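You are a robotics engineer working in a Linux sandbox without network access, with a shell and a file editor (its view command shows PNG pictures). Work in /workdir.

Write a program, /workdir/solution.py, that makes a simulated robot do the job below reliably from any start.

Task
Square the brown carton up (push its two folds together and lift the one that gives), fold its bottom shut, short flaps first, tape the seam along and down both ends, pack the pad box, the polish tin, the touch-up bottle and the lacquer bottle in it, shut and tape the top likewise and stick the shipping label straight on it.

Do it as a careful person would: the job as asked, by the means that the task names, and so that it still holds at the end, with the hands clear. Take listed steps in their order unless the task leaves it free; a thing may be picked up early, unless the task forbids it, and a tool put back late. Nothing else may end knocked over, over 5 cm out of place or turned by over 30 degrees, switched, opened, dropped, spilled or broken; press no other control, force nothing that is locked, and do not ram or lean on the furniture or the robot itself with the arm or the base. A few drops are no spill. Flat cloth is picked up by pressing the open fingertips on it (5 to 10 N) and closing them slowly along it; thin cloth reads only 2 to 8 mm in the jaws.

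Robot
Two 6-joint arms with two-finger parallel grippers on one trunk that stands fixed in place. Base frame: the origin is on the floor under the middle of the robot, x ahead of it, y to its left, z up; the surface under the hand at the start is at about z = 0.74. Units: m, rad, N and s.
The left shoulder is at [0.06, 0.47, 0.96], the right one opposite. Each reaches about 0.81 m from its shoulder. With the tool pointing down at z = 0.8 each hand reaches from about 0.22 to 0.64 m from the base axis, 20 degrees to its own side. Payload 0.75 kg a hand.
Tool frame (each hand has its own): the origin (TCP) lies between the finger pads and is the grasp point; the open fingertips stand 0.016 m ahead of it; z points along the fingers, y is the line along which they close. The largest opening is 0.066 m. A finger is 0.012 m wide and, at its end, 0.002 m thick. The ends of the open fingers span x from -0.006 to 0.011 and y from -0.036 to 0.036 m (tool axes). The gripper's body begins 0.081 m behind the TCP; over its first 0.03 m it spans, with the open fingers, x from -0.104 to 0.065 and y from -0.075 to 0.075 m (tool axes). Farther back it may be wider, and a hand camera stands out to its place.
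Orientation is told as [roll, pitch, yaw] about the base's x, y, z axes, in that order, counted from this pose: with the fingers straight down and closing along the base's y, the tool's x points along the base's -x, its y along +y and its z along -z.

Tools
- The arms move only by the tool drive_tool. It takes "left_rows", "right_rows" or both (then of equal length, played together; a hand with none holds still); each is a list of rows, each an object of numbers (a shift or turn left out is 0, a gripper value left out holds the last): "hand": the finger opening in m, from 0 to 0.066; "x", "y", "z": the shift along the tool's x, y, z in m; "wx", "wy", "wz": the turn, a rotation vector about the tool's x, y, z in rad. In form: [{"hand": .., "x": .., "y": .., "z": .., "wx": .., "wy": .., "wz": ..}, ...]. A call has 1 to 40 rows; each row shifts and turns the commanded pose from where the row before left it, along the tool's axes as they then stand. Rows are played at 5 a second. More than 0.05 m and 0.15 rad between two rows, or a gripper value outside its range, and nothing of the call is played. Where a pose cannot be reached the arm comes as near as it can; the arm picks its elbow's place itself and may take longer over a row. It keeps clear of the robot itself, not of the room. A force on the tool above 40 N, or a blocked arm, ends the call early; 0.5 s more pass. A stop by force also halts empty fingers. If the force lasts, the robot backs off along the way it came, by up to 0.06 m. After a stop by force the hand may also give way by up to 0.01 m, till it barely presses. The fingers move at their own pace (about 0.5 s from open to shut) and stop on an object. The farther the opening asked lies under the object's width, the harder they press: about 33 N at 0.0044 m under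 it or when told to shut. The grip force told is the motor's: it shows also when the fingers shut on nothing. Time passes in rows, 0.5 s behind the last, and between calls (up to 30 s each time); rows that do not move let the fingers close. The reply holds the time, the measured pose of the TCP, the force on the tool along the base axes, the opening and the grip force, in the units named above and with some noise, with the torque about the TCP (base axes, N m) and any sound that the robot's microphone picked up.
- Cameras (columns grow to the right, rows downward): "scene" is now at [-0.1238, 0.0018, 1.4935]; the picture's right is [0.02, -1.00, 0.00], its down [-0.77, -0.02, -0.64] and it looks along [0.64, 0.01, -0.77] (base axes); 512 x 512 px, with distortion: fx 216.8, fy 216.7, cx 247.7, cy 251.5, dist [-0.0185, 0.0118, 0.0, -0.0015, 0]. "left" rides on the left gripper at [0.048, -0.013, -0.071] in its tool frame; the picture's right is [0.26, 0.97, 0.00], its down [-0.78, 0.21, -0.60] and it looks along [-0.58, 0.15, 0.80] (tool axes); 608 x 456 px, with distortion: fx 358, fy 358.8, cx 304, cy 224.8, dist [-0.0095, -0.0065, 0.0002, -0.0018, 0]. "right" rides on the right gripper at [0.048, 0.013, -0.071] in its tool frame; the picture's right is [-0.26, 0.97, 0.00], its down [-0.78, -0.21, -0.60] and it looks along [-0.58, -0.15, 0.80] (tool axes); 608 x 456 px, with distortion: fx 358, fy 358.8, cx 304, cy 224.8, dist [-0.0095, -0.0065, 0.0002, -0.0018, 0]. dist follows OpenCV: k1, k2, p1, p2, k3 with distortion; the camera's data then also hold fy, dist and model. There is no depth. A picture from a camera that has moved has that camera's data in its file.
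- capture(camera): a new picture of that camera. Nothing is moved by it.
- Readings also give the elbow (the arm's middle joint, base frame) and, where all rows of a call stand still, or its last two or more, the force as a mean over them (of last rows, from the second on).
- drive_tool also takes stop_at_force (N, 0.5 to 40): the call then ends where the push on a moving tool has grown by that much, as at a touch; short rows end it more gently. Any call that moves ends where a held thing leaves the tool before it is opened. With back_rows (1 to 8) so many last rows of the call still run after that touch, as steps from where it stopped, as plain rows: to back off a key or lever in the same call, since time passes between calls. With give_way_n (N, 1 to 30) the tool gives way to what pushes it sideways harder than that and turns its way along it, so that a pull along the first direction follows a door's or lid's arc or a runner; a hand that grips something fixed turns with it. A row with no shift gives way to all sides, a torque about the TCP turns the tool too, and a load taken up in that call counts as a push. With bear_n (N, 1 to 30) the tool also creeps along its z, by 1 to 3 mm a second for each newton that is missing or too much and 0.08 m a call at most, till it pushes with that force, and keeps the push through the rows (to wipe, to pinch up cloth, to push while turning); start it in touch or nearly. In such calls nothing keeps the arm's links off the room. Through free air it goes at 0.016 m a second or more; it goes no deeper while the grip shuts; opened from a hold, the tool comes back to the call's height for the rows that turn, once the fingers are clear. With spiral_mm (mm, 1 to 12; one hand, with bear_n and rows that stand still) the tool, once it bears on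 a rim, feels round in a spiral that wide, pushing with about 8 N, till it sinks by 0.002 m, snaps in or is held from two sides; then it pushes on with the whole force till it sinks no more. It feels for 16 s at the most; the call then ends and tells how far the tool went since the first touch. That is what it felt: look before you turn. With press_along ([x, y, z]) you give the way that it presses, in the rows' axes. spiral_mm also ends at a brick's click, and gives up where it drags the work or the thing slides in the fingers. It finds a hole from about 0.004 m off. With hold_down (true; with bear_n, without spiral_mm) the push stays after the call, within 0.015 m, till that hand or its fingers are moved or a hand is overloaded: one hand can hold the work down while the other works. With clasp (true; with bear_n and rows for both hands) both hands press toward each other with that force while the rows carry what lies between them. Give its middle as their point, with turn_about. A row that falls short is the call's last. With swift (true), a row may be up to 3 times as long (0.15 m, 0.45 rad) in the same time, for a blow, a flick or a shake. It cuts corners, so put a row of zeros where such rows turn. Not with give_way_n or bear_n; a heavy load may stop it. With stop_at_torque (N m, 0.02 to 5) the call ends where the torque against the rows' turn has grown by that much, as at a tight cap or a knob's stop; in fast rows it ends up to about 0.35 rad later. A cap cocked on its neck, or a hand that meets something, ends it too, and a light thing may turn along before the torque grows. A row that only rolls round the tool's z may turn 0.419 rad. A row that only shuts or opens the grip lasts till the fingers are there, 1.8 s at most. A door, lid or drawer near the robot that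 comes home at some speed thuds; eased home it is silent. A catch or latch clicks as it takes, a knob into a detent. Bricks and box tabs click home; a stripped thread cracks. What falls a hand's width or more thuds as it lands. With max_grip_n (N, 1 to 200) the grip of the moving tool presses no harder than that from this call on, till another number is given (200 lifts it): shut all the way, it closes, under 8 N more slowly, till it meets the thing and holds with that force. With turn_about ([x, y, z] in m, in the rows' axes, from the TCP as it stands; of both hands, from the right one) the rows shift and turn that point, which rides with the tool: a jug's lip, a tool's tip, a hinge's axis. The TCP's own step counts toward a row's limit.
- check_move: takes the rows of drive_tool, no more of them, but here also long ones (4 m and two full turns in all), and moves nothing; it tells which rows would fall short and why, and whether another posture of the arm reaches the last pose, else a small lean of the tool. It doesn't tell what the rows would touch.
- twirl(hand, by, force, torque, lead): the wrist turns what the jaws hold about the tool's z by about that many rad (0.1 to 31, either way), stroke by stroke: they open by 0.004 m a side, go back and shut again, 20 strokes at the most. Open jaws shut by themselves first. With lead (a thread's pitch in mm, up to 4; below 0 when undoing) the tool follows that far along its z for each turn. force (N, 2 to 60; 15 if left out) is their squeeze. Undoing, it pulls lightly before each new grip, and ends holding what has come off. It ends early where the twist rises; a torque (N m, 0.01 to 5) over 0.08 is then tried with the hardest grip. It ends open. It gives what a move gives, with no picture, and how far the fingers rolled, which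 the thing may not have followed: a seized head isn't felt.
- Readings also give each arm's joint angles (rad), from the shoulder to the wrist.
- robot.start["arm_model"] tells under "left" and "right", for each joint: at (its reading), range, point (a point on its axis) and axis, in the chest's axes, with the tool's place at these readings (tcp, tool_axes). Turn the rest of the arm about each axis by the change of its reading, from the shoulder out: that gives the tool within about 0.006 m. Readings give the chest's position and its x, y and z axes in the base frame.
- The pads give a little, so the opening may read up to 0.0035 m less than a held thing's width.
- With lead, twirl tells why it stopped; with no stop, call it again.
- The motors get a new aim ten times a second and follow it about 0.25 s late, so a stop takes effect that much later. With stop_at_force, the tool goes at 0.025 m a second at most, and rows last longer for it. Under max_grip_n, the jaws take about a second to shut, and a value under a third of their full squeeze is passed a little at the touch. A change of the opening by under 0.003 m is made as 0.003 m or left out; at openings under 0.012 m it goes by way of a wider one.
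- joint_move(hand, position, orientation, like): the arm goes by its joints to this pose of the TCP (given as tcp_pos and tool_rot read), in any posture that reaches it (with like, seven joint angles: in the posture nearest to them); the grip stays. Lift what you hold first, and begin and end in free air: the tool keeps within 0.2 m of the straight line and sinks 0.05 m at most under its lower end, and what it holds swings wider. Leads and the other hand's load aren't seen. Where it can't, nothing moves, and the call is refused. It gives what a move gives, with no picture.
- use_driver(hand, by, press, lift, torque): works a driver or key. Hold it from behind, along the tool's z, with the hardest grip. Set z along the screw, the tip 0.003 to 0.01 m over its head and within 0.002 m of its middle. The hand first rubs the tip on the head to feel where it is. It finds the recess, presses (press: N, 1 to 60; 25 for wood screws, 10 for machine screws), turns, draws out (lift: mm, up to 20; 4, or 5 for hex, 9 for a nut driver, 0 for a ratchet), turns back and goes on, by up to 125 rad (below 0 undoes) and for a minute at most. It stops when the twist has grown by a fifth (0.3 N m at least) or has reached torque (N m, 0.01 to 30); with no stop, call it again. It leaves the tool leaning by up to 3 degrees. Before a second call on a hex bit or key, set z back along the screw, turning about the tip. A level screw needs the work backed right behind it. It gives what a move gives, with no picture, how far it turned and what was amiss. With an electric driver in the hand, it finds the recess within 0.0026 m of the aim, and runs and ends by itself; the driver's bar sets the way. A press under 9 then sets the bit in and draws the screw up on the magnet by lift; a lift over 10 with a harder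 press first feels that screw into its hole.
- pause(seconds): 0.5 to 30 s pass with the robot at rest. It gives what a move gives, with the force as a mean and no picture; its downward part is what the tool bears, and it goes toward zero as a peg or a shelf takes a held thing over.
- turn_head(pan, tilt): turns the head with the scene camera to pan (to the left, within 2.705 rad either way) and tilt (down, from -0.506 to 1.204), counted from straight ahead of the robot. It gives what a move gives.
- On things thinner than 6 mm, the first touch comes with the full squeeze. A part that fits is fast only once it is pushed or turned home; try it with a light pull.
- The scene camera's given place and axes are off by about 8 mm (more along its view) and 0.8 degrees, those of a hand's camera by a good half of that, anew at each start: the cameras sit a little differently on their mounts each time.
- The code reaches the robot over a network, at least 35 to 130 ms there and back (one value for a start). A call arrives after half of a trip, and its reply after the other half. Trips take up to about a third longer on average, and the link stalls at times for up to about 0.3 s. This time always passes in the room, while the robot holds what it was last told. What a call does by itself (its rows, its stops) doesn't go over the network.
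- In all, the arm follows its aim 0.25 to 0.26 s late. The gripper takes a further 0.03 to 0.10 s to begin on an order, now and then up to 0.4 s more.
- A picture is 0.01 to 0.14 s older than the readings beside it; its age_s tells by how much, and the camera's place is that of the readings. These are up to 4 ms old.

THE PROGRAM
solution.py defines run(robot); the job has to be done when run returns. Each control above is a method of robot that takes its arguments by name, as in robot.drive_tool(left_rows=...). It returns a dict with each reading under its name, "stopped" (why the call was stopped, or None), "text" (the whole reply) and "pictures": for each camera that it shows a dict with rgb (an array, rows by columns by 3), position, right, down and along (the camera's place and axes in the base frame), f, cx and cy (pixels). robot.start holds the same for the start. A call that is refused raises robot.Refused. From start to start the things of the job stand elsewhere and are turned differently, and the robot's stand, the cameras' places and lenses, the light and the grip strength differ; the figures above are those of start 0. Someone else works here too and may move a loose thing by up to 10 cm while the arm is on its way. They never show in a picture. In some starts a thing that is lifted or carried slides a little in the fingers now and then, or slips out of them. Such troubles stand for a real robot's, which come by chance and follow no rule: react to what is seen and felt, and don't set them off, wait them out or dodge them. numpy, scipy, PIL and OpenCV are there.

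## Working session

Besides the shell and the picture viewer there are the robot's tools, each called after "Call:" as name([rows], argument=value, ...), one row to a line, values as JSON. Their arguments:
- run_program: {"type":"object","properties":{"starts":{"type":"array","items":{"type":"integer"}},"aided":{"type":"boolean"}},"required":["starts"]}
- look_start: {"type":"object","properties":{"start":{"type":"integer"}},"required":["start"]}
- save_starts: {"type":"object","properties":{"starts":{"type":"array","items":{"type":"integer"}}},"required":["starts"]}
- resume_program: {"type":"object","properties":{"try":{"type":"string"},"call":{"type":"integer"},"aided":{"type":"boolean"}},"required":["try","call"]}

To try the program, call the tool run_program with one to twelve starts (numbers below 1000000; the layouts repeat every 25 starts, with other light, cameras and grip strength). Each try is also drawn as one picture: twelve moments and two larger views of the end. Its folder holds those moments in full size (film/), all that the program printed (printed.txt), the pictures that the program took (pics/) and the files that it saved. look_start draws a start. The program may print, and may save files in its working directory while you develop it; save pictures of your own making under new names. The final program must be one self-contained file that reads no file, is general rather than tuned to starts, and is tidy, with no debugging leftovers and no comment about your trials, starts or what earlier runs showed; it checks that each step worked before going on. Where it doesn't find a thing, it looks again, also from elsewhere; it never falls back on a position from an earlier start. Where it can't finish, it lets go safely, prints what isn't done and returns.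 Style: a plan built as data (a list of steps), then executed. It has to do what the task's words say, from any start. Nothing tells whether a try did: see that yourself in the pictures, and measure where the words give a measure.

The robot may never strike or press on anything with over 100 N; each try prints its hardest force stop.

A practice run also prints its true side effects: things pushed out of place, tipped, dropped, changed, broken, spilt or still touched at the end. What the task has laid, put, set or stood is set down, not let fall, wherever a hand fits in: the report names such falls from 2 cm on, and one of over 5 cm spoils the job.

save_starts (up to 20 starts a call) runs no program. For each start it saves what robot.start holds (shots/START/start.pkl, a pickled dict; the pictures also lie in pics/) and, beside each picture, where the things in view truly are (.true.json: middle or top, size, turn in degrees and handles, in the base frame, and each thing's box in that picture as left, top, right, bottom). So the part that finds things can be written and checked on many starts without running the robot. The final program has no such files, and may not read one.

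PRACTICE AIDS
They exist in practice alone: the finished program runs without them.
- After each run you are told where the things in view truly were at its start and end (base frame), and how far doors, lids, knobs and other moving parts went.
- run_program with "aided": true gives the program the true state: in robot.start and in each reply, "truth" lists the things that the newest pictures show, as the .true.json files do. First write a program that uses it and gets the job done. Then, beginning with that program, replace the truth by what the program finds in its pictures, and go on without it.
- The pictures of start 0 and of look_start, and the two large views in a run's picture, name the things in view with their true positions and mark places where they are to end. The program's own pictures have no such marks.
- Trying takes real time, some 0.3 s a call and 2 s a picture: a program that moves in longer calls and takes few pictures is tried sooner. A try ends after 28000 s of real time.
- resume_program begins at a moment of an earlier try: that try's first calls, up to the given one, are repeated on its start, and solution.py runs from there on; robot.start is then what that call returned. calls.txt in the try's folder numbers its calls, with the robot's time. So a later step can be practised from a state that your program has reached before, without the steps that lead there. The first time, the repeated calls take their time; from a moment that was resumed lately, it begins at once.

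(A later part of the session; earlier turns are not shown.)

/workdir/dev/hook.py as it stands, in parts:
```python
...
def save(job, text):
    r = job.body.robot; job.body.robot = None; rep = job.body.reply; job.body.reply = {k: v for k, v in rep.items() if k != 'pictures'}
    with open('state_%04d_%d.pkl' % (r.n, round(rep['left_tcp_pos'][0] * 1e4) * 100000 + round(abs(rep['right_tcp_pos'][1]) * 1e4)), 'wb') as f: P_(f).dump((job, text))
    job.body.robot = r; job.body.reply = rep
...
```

View /tmp/m1.png

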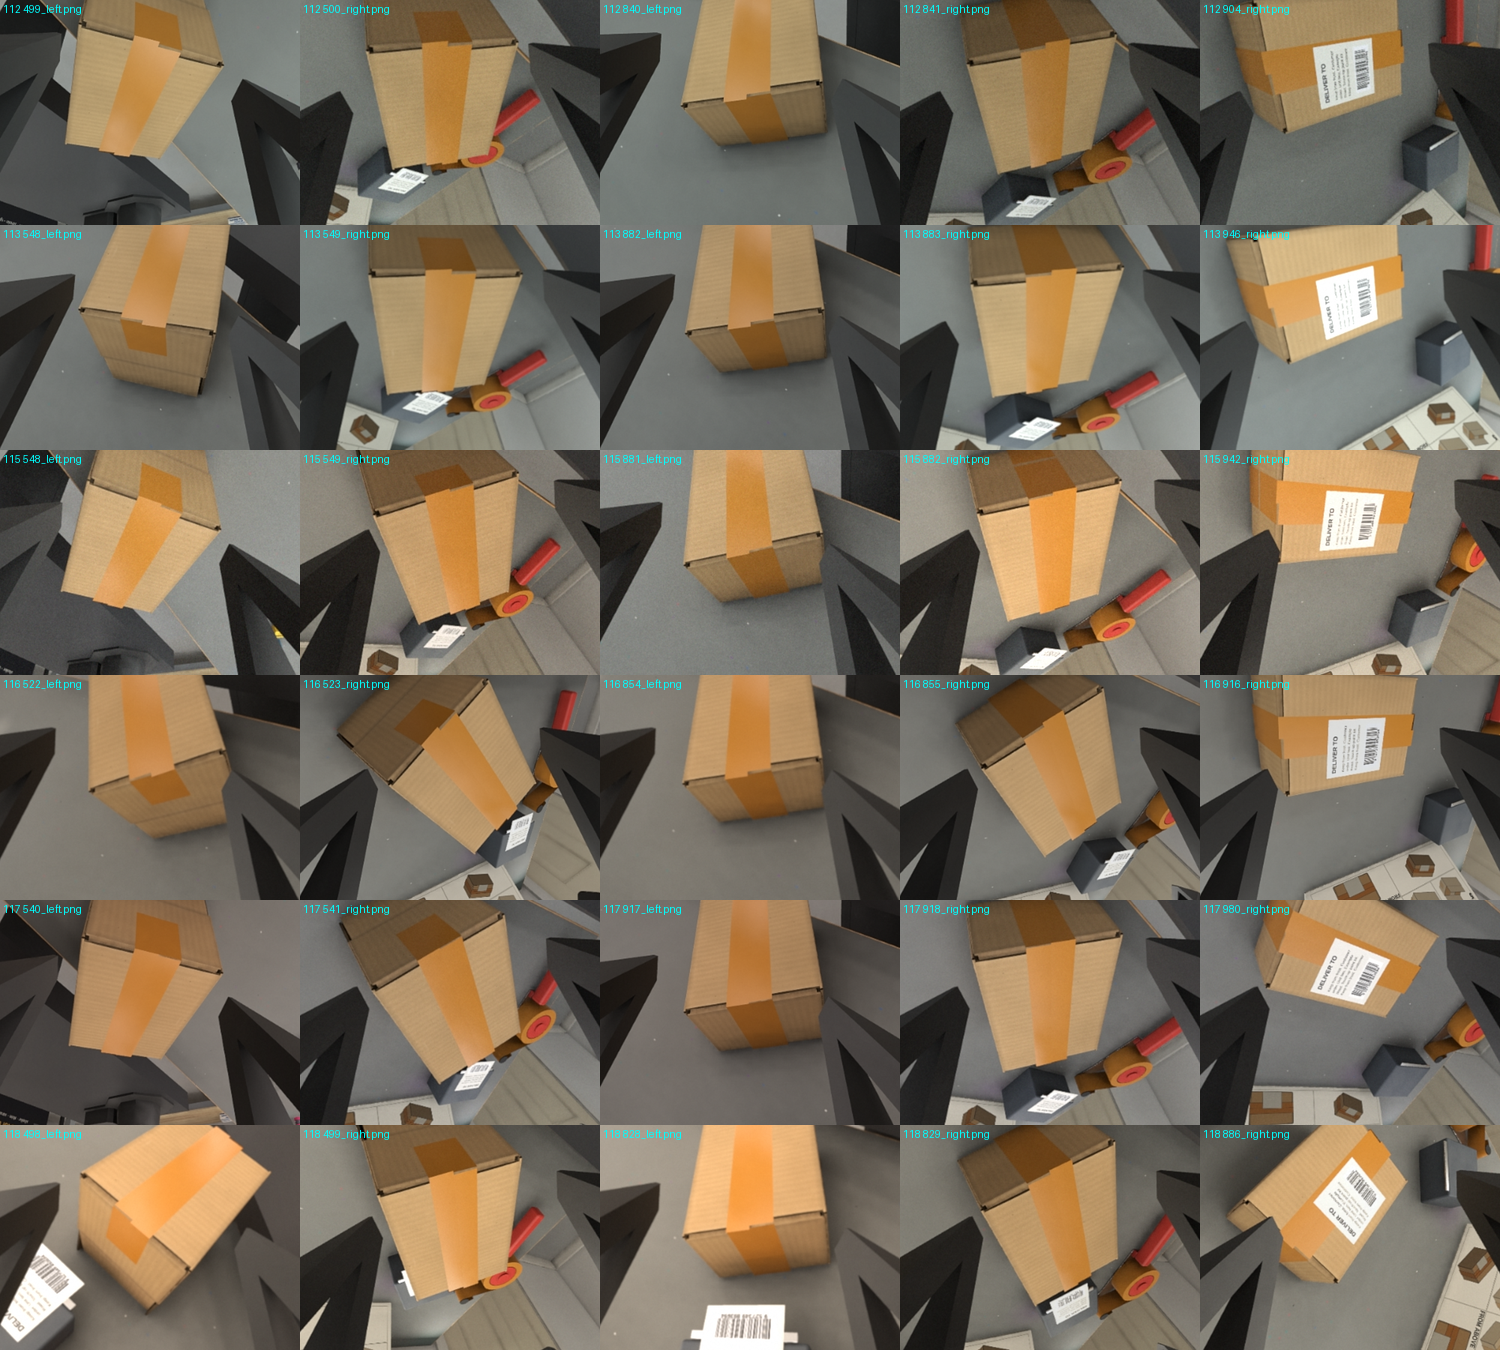

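View /tmp/m2.png

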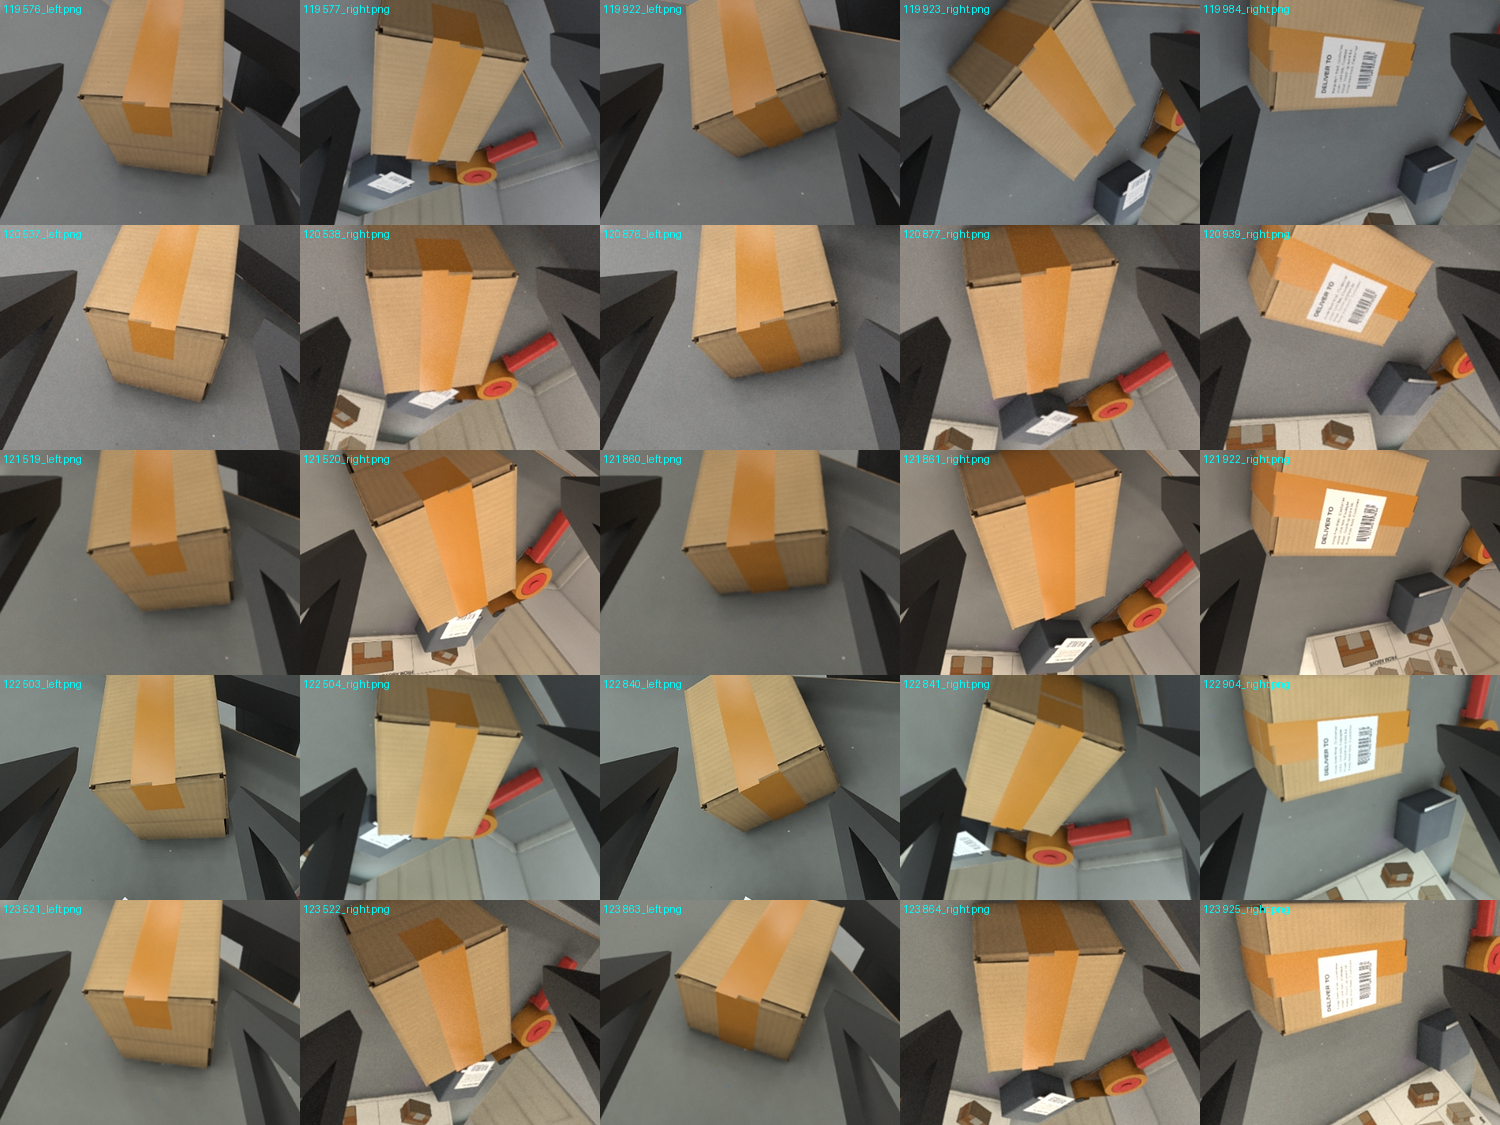

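```bash
cd /workdir && cat src/e_box.py
```

```text
# ---------------------------------------------------------------- the standing carton
# Its frame lies in the middle of its upper rim, with x along the seam.

BOTTOM_SITE = Site(level(0.345, 0.015, TABLE, 41), (0.15, 0, 0.12, 0.04), 0.015)        # to fold and tape its bottom
TURNING_SITE = Site(level(0.36, -0.04, TABLE, 90), (0.245, -0.05, 0.03, 0.068), 0.08)   # to turn it over
TOP_SITE = Site(level(0.35, 0.003, TABLE, 42), (0.16, 0, 0.075, 0.045), 0.04)           # to pack, fold and tape its top
LABEL_SITE = Site(level(0.37, -0.07, TABLE, 90), (0.14, -0.1, 0.075, 0.1), 0.08)        # to label it
CLASP = 5                               # the force that it is lifted with
SLIGHT_FLARE, WIDE_FLARE = -28, -45     # the long flaps' angles that let a hand in to the short flaps, and to the floor


def note_standing(job):
    flare = max(0, *(-FLAP * sin(angle) for angle in job.flaps[1::2]))
    top = max(CARD, *(FLAP * cos(angle) for angle in job.flaps))
    x, y = LENGTH / 2 + CARD, WIDTH / 2 + CARD + flare
    job.body.things['carton'] = [block(job.carton, (-x, x), (-y, y), (TABLE - job.carton.p[2], top))]


def look_at_standing(job):
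    def shape_for(opened, *flaps):
        return carton_shape(opened, flaps, job.lower)

    stages = ((0, 0), (0, -45), (90, -45), (90, 0), (90, 45), (90, 90))
    guesses = [(job.opened, *job.flaps)] + [(90, *stage, *stage) for stage in stages]
    job.opened, *flaps = look_at_carton(job, shape_for, guesses, (6, 15, 20, 15, 20))
    job.flaps = vec(*flaps)
    note_standing(job)


def look(job):
    (look_at_standing if job.stands else look_at_lying)(job)


def cage_pose(leans, play):
    """The open fingers either side of one of two opposite corners."""
    def pose(side, x, y, z, yaw, lift, gap):
        box, sign = level(x, y, z, yaw), -INWARD[side]
        on_end = box.at(sign * (LENGTH / 2 + CARD + play), sign * (WIDTH / 2 + CARD - 0.028), lift - 0.0185)
        on_side = box.at(sign * (LENGTH / 2 + CARD - 0.046), sign * (WIDTH / 2 + CARD + 0.0025), lift - 0.0185)
        inward, opening = np.cross(UP, unit(on_side - on_end)), norm(on_side - on_end)
        return fingertips_at((on_end + on_side) / 2 - inward * gap, leaning(inward, leans[side]), TIP_BACK, opening)
    return pose


def cage_lean(arm, keys):
    """The lean with which an arm goes best through these keys: with a bent wrist, and clear of the deck."""
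    def merit(lean):
        track, least = arm.best_track(ways_through(arm.side, cage_pose({arm.side: lean}, 0), keys))
        if not track:
            return -math.inf
        gaps = [gaps_to_blocks(arm.balls(q), FIXTURES[1:2])[0] for q in track[::4]]
        return min(least, 0.15) + 15 * min(*gaps, 0.005) + 0.5 * min(*(abs(q[4]) for q in track), STRAIGHT)
    return max((35, 30, 40, 25, 45, 20), key=merit)


def slide_box(job, site, distance, angle):
    """Slides and turns the standing carton to a place, caged between the hands by two corners."""
    goal = place_at(job, site)
    for _ in range(3):
        start = job.carton
        if is_near(start, goal, distance, angle):
            return
        here, beyond = (*start.p, start.yaw), np.clip(goal.yaw - start.yaw, -4, 3.5)        # it lags in the cage
        there = (*goal.p[:2], start.p[2], goal.yaw + beyond)
        after = (*there[:3], goal.yaw)
        keys = [(*here, 0.03, 0.05), (*here, 0, 0.02), (*here, 0, 0), (*there, 0, 0),
                (*after, 0, 0), (*after, 0, 0.02), (*after, 0.03, 0.05)]
        play = 0 if job.lower else 0.0025       # with both ends open it must not be squeezed
        pose = cage_pose({side: cage_lean(arm, keys) for side, arm in job.body.arms.items()}, play)
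        approach_carton(job, pose, keys)
        job.body.sweep(SIDES, pose, keys, step=0.009)
        job.carton = level(*after)
        note_standing(job)
        look_at_standing(job)
    require(is_near(job.carton, goal, 2 * distance, 2 * angle), 'the carton does not come along')


def clasp_way(side, x, y, z, yaw, roll, gap, force):
    """The open fingertips flat on one end wall; at roll 0 the hand's bulky side is up."""
    axis = heading(yaw)
    inward, across = INWARD[side] * axis, turn_about(axis, roll) @ -UP
    tilt = np.interp(roll, (5, 185), (8, -8))
    R = axes_from(inward * cos(tilt) + across * sin(tilt), across)
    point = vec(x, y, z) - inward * (LENGTH / 2 + CARD + gap + 0.006 * abs(sin(tilt)))
    return fingertips_at(point, R, opening=WIDE, force=inward * force)


def clasping_keys(place, height):
    """From beside the carton till it hangs between the hands; `place` is their middle, its yaw and their roll."""
    x, y, z, yaw, roll = place
    return [(x, y, z + 0.03, yaw, roll, 0.035, 0), (*place, 0.013, 0), (*place, 0.004, 0), (*place, 0, 0),
            (*place, 0, CLASP / 2), (*place, 0, CLASP), (x, y, height, yaw, roll, 0, CLASP)]


def roll_box(job, start, end, height):
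    """Clasps the carton by its end walls, lifts it and rolls it over."""
    lift, lower = clasping_keys(start, height), clasping_keys(end, height)[::-1]
    approach_carton(job, clasp_way, lift, lower)
    job.body.sweep(SIDES, clasp_way, lift)
    job.body.sweep(SIDES, clasp_way, [lift[-1], lower[0]], step=0.011)


def set_box_down(job, end, height):
    """Lowers the clasped carton. Where it has slid or rolled between the fingers, the hands make up for that."""
    def slipped(across, up, angle, back=0.0):
        hands = axis * Frame(ZERO, turn_about((1, 0, 0), back))
        return placed(hands * Frame(vec(0, across, up), turn_about((1, 0, 0), angle)), shape)

    def rolling(back):
        return [(x, y, height, yaw, roll + angle, 0, CLASP) for angle in (0, back)]

    def can_roll(back):
        keys = rolling(1.1 * back) + clasping_keys((x, y, z, yaw, roll + 1.1 * back), height)[::-1]
        return all(arm.trace(ways_through(side, clasp_way, keys), arm.q) for side, arm in job.body.arms.items())

    x, y, z, yaw, roll = end
    axis, views = level(x, y, height, yaw), [job.eyes.snap(camera) for camera in ('scene', *SIDES)]
    shape = placed(level(x, y, z, yaw).inverse * job.carton, carton_shape(job.opened, job.flaps, job.lower))
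    slip = max((fit(views, lambda v: (slipped(*v), frames_of(views)), (0, 0, angle), (0.01, 0.01, 10),
                    (0.025, 0.015, 0.008, 0.004)) for angle in (0, -20, 20)), key=lambda result: result.support)
    if slip.support > 0.55 and norm(slip.values * (1, 1, 0.001)) > 0.01:
        back = next(filter(can_roll, np.linspace(-slip.values[2], 0, 6)), 0)
        job.body.sweep(SIDES, clasp_way, rolling(back))
        end = x, y, height + TABLE + 0.001 - corners_of(slipped(*slip.values, back))[:, 2].min(), yaw, roll + back
    note_standing(job)
    job.body.sweep(SIDES, clasp_way, clasping_keys(end, height)[::-1], step=0.007)


def turn_box_over(job):
    """Rolls the carton from its top flaps onto its taped bottom."""
    slide_box(job, TURNING_SITE, 0.015, 6)
    x, y, _ = place_at(job, TURNING_SITE).p
    end = x, y, 0.8115, 90, 5
    roll_box(job, (*job.carton.p[:2], 0.843, job.carton.yaw, 185), end, 0.882)
    job.carton = level(x, y, TABLE + HEIGHT + 0.0015, 90)
    job.opened, job.flaps, job.lower = 180 - job.opened, vec(0, 0, 0, 0), 90
    set_box_down(job, end, 0.882)


def is_turned(job):
    look(job)
    return job.lower == 90


def flap_way(hinge, out, R, opening, angle, radius, gap, push, face=1):
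    """The fingertips on a flap that is folded in by `angle`: on its outer face (1) or its inner (-1)."""
    along = UP * cos(angle) - out * sin(angle)
    normal = face * (out * cos(angle) + UP * sin(angle))
    point = hinge + along * radius + normal * (CARD * (face > 0) + gap + 0.006 * abs(normal @ R[:, 0]))
    return fingertips_at(point, R, opening=opening, force=-normal * push)


def short_flap_pose(box, across):
    """A hand `across` the flap grips it with its outer finger's pad; one along the flap fits into the carton."""
    def pose(side, angle, radius, gap, push):
        out, opening = -INWARD[side] * box.R[:, 0], 0.03 * across
        R = leaning(out, -np.interp(angle, (70, 110), (20, 12)) - 15 * across) @ yawed(90 * across)
        way = flap_way(box.p + out * LENGTH / 2 - UP * CARD, out, R, opening, angle, radius, gap, push)
        return way._replace(p=way.p - np.sign(R[:, 1] @ out) * R[:, 1] * opening / 2)
    return pose


def long_flap_pose(box, face=1):
    def pose(side, angle, radius, gap, push):
        out = -INWARD[side] * box.R[:, 1]
        lean = np.interp(angle, (-50, 0, 25), (8, 20, 45)) if face > 0 else np.interp(angle, (-75, -45), (25, 38))
        return flap_way(box.p + out * WIDTH / 2, out, leaning(-out, lean), WIDE, angle, radius, gap, push, face)
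    return pose


def bend_flaps(job, pose, near, bend, seconds, away):
    """Both hands come near a pair of flaps, bend them, hold them so and leave them."""
    body = job.body
    bend, away = near[-1:] + bend, bend[-1:] + away
    approach_carton(job, pose, near, bend, away)
    body.sweep(SIDES, pose, near)
    body.settle(*SIDES)
    body.sweep(SIDES, pose, bend, step=0.004)
    body.wait(seconds)
    body.sweep(SIDES, pose, away, step=0.006)


def flare_long_flaps(job, site, flare):
    """Bends both long flaps outward, so that they spring back to about `flare` and a hand fits between them.

    The sides of the slanted fingers wedge the flaps' edges apart, which keeps the light carton in the middle.
    """
    def key(angle):
        radii, gaps, pushes = (0.038, 0.048, 0.055), (0, 0, 0.006), (5.5, 3, 1)
        return angle, *(np.interp(angle, (-77, -48, 0), values) for values in (radii, gaps, pushes))

    slide_box(job, site, *((0.015, 6) if job.flaps[1::2].min() < -15 else (0.008, 3.5)))
    start = max(job.flaps[1::2].max(), 0)
    bend_flaps(job, long_flap_pose(job.carton, face=-1), near=[(start, 0.1, 0.02, 0), (start, 0.055, 0.02, 0)],
               bend=[(start, 0.055, 0.008, 0), *map(key, np.linspace(-15, 1.7 * flare, 5))], seconds=6,
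               away=[(flare, 0.048, 0, 0), (flare + 15, 0.055, 0.015, 0), (flare + 15, 0.09, 0.025, 0)])
    job.flaps[1::2] = flare
    note_standing(job)


def are_long_flaps_out(job, flare):
    look(job)
    return job.flaps[1::2].max() < 0.6 * flare


def fold_short_flaps(job, site):
    """Folds both short flaps down, then far in, and holds them so that they spring back to about level.

    The first push is made with the pads, as the open carton would buckle between slippery fingers.
    """
    slide_box(job, site, 0.015, 6)
    if job.flaps[::2].min() < 25:
        bend_flaps(job, short_flap_pose(job.carton, across=True), near=[(0, 0.09, 0.02, 0), (0, 0.06, 0.008, 0)],
                   bend=[(5, 0.06, 0, 0), (45, 0.058, 0, 2), (90, 0.055, 0, 3)], seconds=5,
                   away=[(60, 0.056, 0, 0), (30, 0.058, 0.004, 0), (20, 0.07, 0.025, 0)])
        job.flaps[::2] = 48
        look(job)
    start = np.clip(job.flaps[::2].min(), 0, 70)
    bend_flaps(job, short_flap_pose(job.carton, across=False), near=[(start, 0.06, 0.04, 0), (start, 0.053, 0.01, 0)],
               bend=[(start, 0.053, 0, 0), (90, 0.05, 0, 2.5), (149, 0.047, 0, 6)], seconds=30,
               away=[(120, 0.047, 0.002, 1), (80, 0.047, 0.004, 0), (60, 0.047, 0.02, 0), (30, 0.06, 0.04, 0)])
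    job.flaps[::2] = 90


def are_short_flaps_down(job):
    look(job)
    return job.flaps[::2].min() > 70


def fold_long_flaps(job, site):
    """Folds both long flaps down; they spring back half way.

    While they lean outward, upright fingers push their edges: a push on their faces would lift the carton.
    """
    if job.attempt and job.flaps[1::2].max() < 25:      # the short flaps may be in their way
        for action in (partial(flare_long_flaps, flare=SLIGHT_FLARE), fold_short_flaps):
            action(job, site)
            look(job)
    slide_box(job, site, 0.015, 6)
    start = job.flaps[1::2].min()
    near = ([(start, 0.095, 0.02, 0), (start - 15, 0.075, 0.01, 0), (start + 10, 0.045, 0, 2)] if start < 0
            else [(start, 0.06, 0.04, 0), (start, 0.045, 0.012, 0), (start, 0.045, 0, 0)])
    bend = [key for key in ((-35, 0.045, 0, 2), (0, 0.043, 0, 5), (30, 0.045, 0, 7), (90, 0.045, 0, 7))
            if key[0] > near[2][0]]
    bend_flaps(job, long_flap_pose(job.carton), near[:2], near[2:] + bend, seconds=8,
               away=[(45, 0.045, 0, 0), (30, 0.045, 0, 0), (30, 0.06, 0.03, 0)])
    job.flaps[1::2] = 50


def are_long_flaps_down(job):
    look(job)
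    return job.flaps[1::2].min() > 35
```

```bash
cd /workdir && ls runs/097_start114 runs/097_start114/film; sed -n 440,500p runs/097_start114/calls.txt | cut -c1-200; ls runs/097_start114/pics | tail -40 | tr '\n' ' '
```

```text
runs/097_start114:
calls.txt
film
film.png
pics
printed.txt
solution.py

runs/097_start114/film:
00_0s.png
01_53s.png
02_112s.png
03_231s.png
04_355s.png
05_471s.png
06_574s.png
07_628s.png
08_714s.png
09_890s.png
10_933s.png
11_990s.png
440 818.2 s capture
441 821.7 s drive_tool
442 822.5 s drive_tool
443 823.5 s drive_tool
444 825.7 s drive_tool
445 830.7 s drive_tool
446 833.7 s drive_tool
447 836.7 s drive_tool
448 839.5 s drive_tool
449 840.2 s drive_tool
450 845.6 s drive_tool
451 848.4 s drive_tool
452 851.2 s drive_tool
453 853.8 s drive_tool
454 859.2 s drive_tool
455 863.0 s drive_tool
456 864.2 s drive_tool
457 866.0 s drive_tool
458 873.2 s drive_tool
459 877.5 s drive_tool
460 878.4 s joint_move
461 884.0 s drive_tool
462 886.1 s drive_tool
463 886.9 s joint_move
464 887.7 s joint_move
465 889.0 s drive_tool
466 890.4 s drive_tool
467 893.2 s drive_tool
468 894.4 s pause
469 894.5 s capture
470 894.6 s capture
471 894.9 s capture
472 897.1 s drive_tool
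473 898.3 s pause
474 898.4 s capture
475 898.5 s capture
476 901.3 s drive_tool
477 902.5 s pause
478 902.5 s capture
479 902.6 s capture
480 902.7 s capture
481 910.9 s drive_tool
482 913.9 s drive_tool
483 915.1 s pause
484 915.1 s capture
485 915.2 s capture
486 915.3 s capture
487 921.8 s drive_tool
488 922.6 s joint_move
489 923.4 s joint_move
490 924.7 s drive_tool
491 926.1 s drive_tool
492 931.4 s drive_tool
493 932.6 s pause
494 932.7 s capture
495 932.8 s capture
496 932.9 s capture
497 938.1 s drive_tool
498 938.9 s joint_move
499 939.7 s joint_move
500 941.1 s drive_tool
516_left.json 516_left.png 517_right.json 517_right.png 520_scene.json 520_scene.png 521_left.json 521_left.png 522_right.json 522_right.png 526_scene.json 526_scene.png 527_left.json 527_left.png 528_right.json 528_right.png 536_scene.json 536_scene.png 537_left.json 537_left.png 538_right.json 538_right.png 548_scene.json 548_scene.png 549_left.json 549_left.png 550_right.json 550_right.png 558_scene.json 558_scene.png 559_left.json 559_left.png 560_right.json 560_right.png 570_scene.json 570_scene.png 571_left.json 571_left.png 572_right.json 572_right.png 
```

```bash
cd /workdir && python - <<'E'
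from PIL import Image
d='runs/097_start114/'
fs=['pics/469_scene.png','pics/470_left.png','pics/471_right.png','film/09_890s.png']
S=Image.new('RGB',(1300,1000))
for i,f in enumerate(fs):
    im=Image.open(d+f).convert('RGB'); im.thumbnail((650,500)); S.paste(im,((i%2)*650,(i//2)*500))
S.save('/tmp/a.png')
E
cat src/g_goods.py
```

```text
# ---------------------------------------------------------------- the goods

SQUEEZE = 12        # the force that they are gripped with

# The places where goods wait to be packed, by their azimuth and distance from the right shoulder.
PARKING = [(-3, 0.5), (-16, 0.5), (-29, 0.5), (-42, 0.5), (-10, 0.38), (-36, 0.38)]

# A good's place in the carton: along and across the seam, the floor's height there, and how the hand may hold it.
Berth = namedtuple('Berth', 'along across floor facing styles')


def hold_on(good, facing, lean, offset=0.0, roll=0, skew=0):
    """The tool in a good's frame: its bulky side toward `facing`, its pads `offset` along from the middle."""
    R = yawed(facing + skew) @ turn_about((1, 0, 0), roll) @ leaning(vec(1, 0, 0), lean)
    height = min(good.spans[0][2][1] - 0.009, 0.054 - 0.012 * sin(lean) ** 2)
    return Frame(heading(facing) * offset + UP * height - R @ vec(TIP_MIDDLE, 0, TIP - 0.007), R)


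def is_on_long_side(frame):
    return abs(frame.R[2, 1]) > 0.9


def hold_styles(good, frame):
    """The leans and slants that a good may be taken with, the plainest first."""
    leans = 10, 20, 30, 40, 48, 54
    if is_on_long_side(frame):
        return list(itertools.product((*leans, -40), (0,), (90, -90)))
    if not frame.is_upright:
        leans = [way * lean for lean in range(40, 141, 10) for way in (1, -1)]
        styles = itertools.product(leans, (0,), (0, -8, 8), (0,))
    elif is_round(good):
        styles = itertools.product((*leans, 60, -40, -50), (0,), (0, -8, 8), (0,))
    else:
        styles = itertools.product((0, *leans, -40), (0, -0.015, -0.025), (0, -8, 8, -16, 16), (0, -10, 10, -20, 20))
    plainest = vec(0 if frame.is_upright else 90, 0, 0, 0)
    return sorted(styles, key=lambda style: np.abs(np.abs(style) - plainest) @ (0.5, 800, 2.5, 2))


def descent(arm, way, height, slant=0.0):
    """Ways that come down to this one, leaning away from the shoulder where the reach needs it.

    With a slant they come from behind the fingers, so that the hand's camera has the goal in view.
    """
    wanted, sideways = min(0.2, arm.most_leeway(way) - 0.005), np.cross(way.p - SHOULDER[arm.side], UP)
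    ways, lean, back = [way], 0, UP - slant * way.R[:, 2] * (1, 1, 0)
    for rise in height * np.linspace(0, 1, 6 + int(height / 0.015))[1:] ** 1.3:
        point = way.p + back * rise
        while arm.most_leeway(high := Way(point, turn_about(sideways, lean) @ way.R)) < wanted and lean < 40:
            lean += 2
        ways.insert(0, high)
    return ways


def opening_for(good):
    return min(WIDE, np.ptp(good.spans[0][1]) + 0.026)


def ease_of(job, side, good, tool):
    """How well an arm can come down to a tool pose, by its leeway and its gap to other things; or None."""
    arm = job.body.arms[side]
    if arm.most_leeway(tool) < 0.035:
        return None
    track, least = arm.best_track(descent(arm, Way(*tool), 0.06, 1))
    if least < 0.03:
        return None
    gap = min(job.body.room(side, q, opening_for(good), [good.name])[1:-1].min() for q in track[::-4])
    q = track[-1]
    balls = arm.balls(q, opening_for(good))
    over_table = balls[:, 2] - balls[:, 3] - TABLE
    if gap < 0.002 or abs(q[4]) < STRAIGHT or over_table[[0, 4]].min() < 0.002 or over_table[8:].min() < 0.005:
        return None
    return 3 * min(least, 0.2) + 15 * min(gap, 0.03) - 0.08 * abs(q[5]) - 0.05 * abs(q[3])


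def easiest(job, side, good, options):
    """Of these frames and holds for a good, the pair that an arm manages best; or None."""
    rated = [(ease, option) for option in options if (ease := ease_of(job, side, good, option[0] * option[1]))]
    return max(rated, key=lambda pair: pair[0])[1] if rated else None


def hold_for(job, side, good, frame, style):
    option = easiest(job, side, good, [(frame, hold_on(good, facing, *style))
                                       for facing in range(0, 360, 5 if is_round(good) else 180)])
    return option and option[1]


def plan_carry(job, side, good, goals):
    """A hold that an arm can take a good with, and a frame from the first list of goals that suits it; or None."""
    frame = job.places[good.name]
    for style in hold_styles(good, frame):
        hold = hold_for(job, side, good, frame, style)
        for frames in goals if hold else ():
            option = easiest(job, side, good, [(goal, hold) for goal in frames])
            if option:
                return good, side, hold, option[0]
    return None


def parking_goals(job, good, rest):
    """The free places beside the right arm. The pad box, or a fallen good's foot, is to point away from it."""
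    taken = [job.places[other.name].p for other in GOODS if other is not good or job.places[good.name].is_upright]
    if rest is BASE:
        turns = range(0, 360, 15) if is_round(good) else (0, -20, 20, 180, 160, 200)
    else:
        turns = range(140, 221, 20)
    spots = [level(*(SHOULDER['right'] + heading(azimuth) * distance)[:2], TABLE, azimuth)
             for azimuth, distance in PARKING]
    return [[spot * level(0, 0, 0, angle) * rest for angle in turns]
            for spot in spots if all(norm(point - spot.p) > 0.085 for point in taken)]


def relay_goals(job, good, rest):
    """Places on the flat carton from where the right arm can take a good on."""
    def suits(frame):
        leans = (30,) if rest is BASE else (50, -50)
        return (is_round(good) and rest is BASE) or any(hold_for(job, 'right', good, frame, (lean,)) for lean in leans)

    if job.opened > 2 or job.is_on_carton(job.places[good.name].p):
        return []
    spots = [job.carton * level(x, y, FLAT_HEIGHT, 0) for x, y in ((0.02, -0.12), (0.07, -0.15), (-0.03, -0.1))]
    return [list(filter(suits, (spot * level(0, 0, 0, angle) * rest for angle in range(0, 360, 15)))) for spot in spots]


def plan_shove(job, good):
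    """An arm, and the ways on which its shut fingers can push a good toward a shoulder; or None."""
    body, middle = job.body, job.footing(good, job.places[good.name].at(*good.spot)).p + UP * 0.011
    others, shut = body.blocks((good.name, 'backdrop'))[1:], hand_balls(0)
    options = itertools.product((0.07, 0.045), SIDES[::-1], (0, -25, 25, -50, 50), SIDES, range(10, 55, 4))
    for length, target, swerve, side, lean in options:
        push = heading(azimuth_of(SHOULDER[target] - middle) + swerve)
        way = fingertips_at(middle, leaning(heading(azimuth_of(middle - SHOULDER[side])), lean), opening=0.0)
        while gaps_to_blocks(np.c_[Frame(way.p, way.R).place(shut[:, :3]), shut[:, 3]],
                             body.things[good.name]).min() < 0.005:
            way = way._replace(p=way.p - push * 0.004)
        ways = [way._replace(p=way.p + push * gone) for gone in np.linspace(0, length, 12)]
        if (gaps_to_blocks(np.r_[middle + push * length, 0.03][None], others).min() > 0
                and body.arms[side].best_track(ways)[1] > 0.03
                and all(ease_of(job, side, good, Frame(end.p, end.R)) for end in (ways[0], ways[-1]))):
            return good, side, ways
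    return None


def pick_good(job, good, side, hold):
    body, arm, sizes = job.body, job.body.arms[side], np.ptp(good.spans[0], axis=1)
    length, width, height = sizes[0], sizes[np.abs(hold.R[:, 1]).argmax()], sizes[2]
    ways = descent(arm, Way(*(job.places[good.name] * hold)), 0.06, 1)
    body.travel({side: [ways[0]._replace(opening=WIDE)] + ways[1:]})
    ways = descent(arm, Way(*(confirm(job, good, side) * hold)), 0.06, 1)
    body.follow({side: [way._replace(opening=opening_for(good)) for way in ways[:4]]})
    body.settle(side)
    body.follow({side: ways[4:]})
    body.grip(side, 0.0, max_grip_n=SQUEEZE)
    body.wait(0.5)
    job.sure.discard(good.name)
    require(-0.007 < body.opening(side) - width < 0.012, f'the fingers missed the {good.name}')
    del body.things[good.name]
    job.held[side] = good, hold
    arm.load, arm.opening = Load(np.array([[*hold.local(UP * height / 2), norm((length, height)) / 2]])), width
    body.follow({side: descent(arm, ways[-1], 0.05)[-2::-1]})


def set_good(job, side, frame, height, slant=1):
    """Sets down what a hand holds, from that height, and goes back up."""
    body, arm, (good, hold) = job.body, job.body.arms[side], job.held[side]
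    ways = descent(arm, raised(Way(*(frame * hold)), 0.002), height)
    body.travel({side: ways}, step=0.025)
    middle = len(ways) // 3
    body.follow({side: ways[1:middle]})
    body.settle(side)
    require(body.opening(side) > 0.012, f'the {good.name} has slipped out')
    body.follow({side: ways[middle:]})
    arm.load = EMPTY
    body.grip(side, min(WIDE, body.opening(side) + 0.014), max_grip_n=200)
    del job.held[side]
    job.note(good, frame)
    body.follow({side: descent(arm, ways[-1], height, slant)[-2::-1]})


def make_room_for(job, side):
    if abs(job.body.arms[OTHER[side]].way.p[1]) < 0.35:
        job.body.rest(OTHER[side])


def carry(job, good, side, hold, goal):
    make_room_for(job, side)
    pick_good(job, good, side, hold)
    set_good(job, side, goal, 0.06)
    job.body.grip(side, WIDE)
    confirm(job, good, side)


def shove(job, good, side, ways):
    body, arm = job.body, job.body.arms[side]
    down = descent(arm, ways[0], 0.06, 1)
    make_room_for(job, side)
    body.travel({side: [down[0]._replace(opening=WIDE)] + down[1:] + ways})
    confirm(job, good, side)
    body.grip(side, 0.0)
    job.sure.discard(good.name)
    body.follow({side: down[1:] + ways[1:] + descent(arm, ways[-3], 0.06)[::-1]})
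    body.grip(side, WIDE)
    job.note(good, job.places[good.name].moved(ways[-2].p - ways[0].p))
    find(job, good)


def handier_rests(good, frame):
    """How a fallen good may be laid on its way to standing. From its long side, the pad box goes onto its end."""
    if is_on_long_side(frame):
        on_end, on_side = good.fallen
        return [level(0, 0, 0, yaw) * on_end * level(0, 0, 0, end) for yaw in (90, -90) for end in (0, 180)] + [on_side]
    return [] if frame.is_upright else good.fallen[:1]


def move_toward_parking(job, goods):
    """Moves one of these goods on.

    What the right arm cannot reach, the left one hands on by way of the flat carton. A fallen good that cannot be
    stood up as it lies is first laid handier, and what neither hand can take is shoved nearer.
    """
    standing = [(good, BASE) for good in goods]
    lying = [(good, rest) for good in goods for rest in handier_rests(good, job.places[good.name])]
    carries = (plan_carry(job, side, good, goals(job, good, rest)) for wishes in (standing, lying)
               for side, goals in (('right', parking_goals), ('left', relay_goals)) for good, rest in wishes)
    for action, plans in ((carry, carries), (shove, (plan_shove(job, good) for good in goods))):
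        if plan := next(filter(None, plans), None):
            action(job, *plan)
            return
    raise Failure(f'the {goods[0].name} is out of reach')


def is_parked(job, good):
    frame = job.places[good.name]
    return good.name in job.sure and frame.is_upright and frame.p[1] < SHOULDER['right'][1] + 0.01


def set_goods_aside(job):
    """Clears the middle of the table."""
    for good in GOODS:
        if good.name not in job.sure:
            find(job, good)
    for _ in range(3 * len(GOODS)):
        if waiting := [good for good in GOODS if not is_parked(job, good)]:
            waiting.sort(key=lambda good: norm(job.places[good.name].p - SHOULDER['right']))
            move_toward_parking(job, waiting)


def are_goods_aside(job):
    return all(is_parked(job, good) for good in GOODS)


def pack(job, good, berth):
    """Stands a good on the carton's floor, clear of where the flaps will swing."""
    def best_hold():
        holds = (hold_for(job, 'right', good, job.places[good.name], style) for style in berth.styles)
        return next(filter(None, holds), None)

    def distance(other):
        return norm(job.places[other.name].p - job.places[good.name].p)

    body = job.body
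    find(job, good)
    for _ in range(3):
        if not best_hold():
            crowd = [other for other in GOODS if other.name in body.things and distance(other) < 0.1]
            move_toward_parking(job, sorted(crowd, key=distance))
    hold = best_hold()
    require(hold, f'the {good.name} is out of reach')
    look(job)
    body.rest('left')
    box, yaw = job.carton, berth.facing - azimuth_of(-hold.R[:, 0])
    goal = box * level(berth.along, berth.across, TABLE + berth.floor - box.p[2], yaw)
    pick_good(job, good, 'right', hold)
    body.travel({'right': descent(body.arms['right'], Way(*(goal * hold)), 0.197)}, step=0.025)
    confirm_carton(job)
    set_good(job, 'right', goal, 0.195, slant=0)
    del body.things[good.name]


def is_packed(job, good):
    """Looks where the good was set down; failing that, on the table and then all over the carton's floor."""
    def is_inside(frame):
        return (np.abs(floor.local(frame.p)[:2]) < (LENGTH / 2, WIDTH / 2)).all()

    floor, last = job.carton * level(0, 0, TABLE + 0.006 - job.carton.p[2], 0), job.places[good.name]
    if is_inside(last) and measure(good, [job.eyes.peer('right', last.at(*good.spot), -UP, 0.3)], last, 0.02):
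        return True
    found = locate(job, good)
    if found and not is_inside(found):
        return False
    job.body.things.pop(good.name, None)
    for slant in (0, 0.25, -0.25):
        views = [job.eyes.peer('right', floor.p, floor.R[:, 1] * slant - UP, 0.3)]
        if any(measure_good(good, views, floor * level(along, 0, 0, 0), 0.055) for along in (-0.06, 0, 0.06)):
            return True
    return False

Traceback (most recent call last):
  File "<stdin>", line 6, in <module>
FileNotFoundError: [Errno 2] No such file or directory: 'runs/097_start114/pics/469_scene.png'
```

View /tmp/a.png

```text
The path /tmp/a.png does not exist. Please provide a valid path.
```

```bash
cd /workdir && ls runs/097_start114/pics | grep png | awk -F_ '$1>440 && $1<520' | tr '\n' ' '; python - <<'E'
from PIL import Image
import os
d='runs/097_start114/'
P=sorted(f for f in os.listdir(d+'pics') if f.endswith('png') and 465<int(f[:3])<490)
fs=['pics/'+p for p in P[:3]]+['film/09_890s.png']
print(fs)
S=Image.new('RGB',(1300,1000))
for i,f in enumerate(fs):
    im=Image.open(d+f).convert('RGB'); im.thumbnail((650,500)); S.paste(im,((i%2)*650,(i//2)*500))
S.save('/tmp/a.png')
E
```

```text
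441_right.png 445_left.png 448_left.png 451_left.png 461_left.png 466_scene.png 467_left.png 480_left.png 511_scene.png 512_left.png 513_right.png 516_left.png 517_right.png ['pics/466_scene.png', 'pics/467_left.png', 'pics/480_left.png', 'film/09_890s.png']
```

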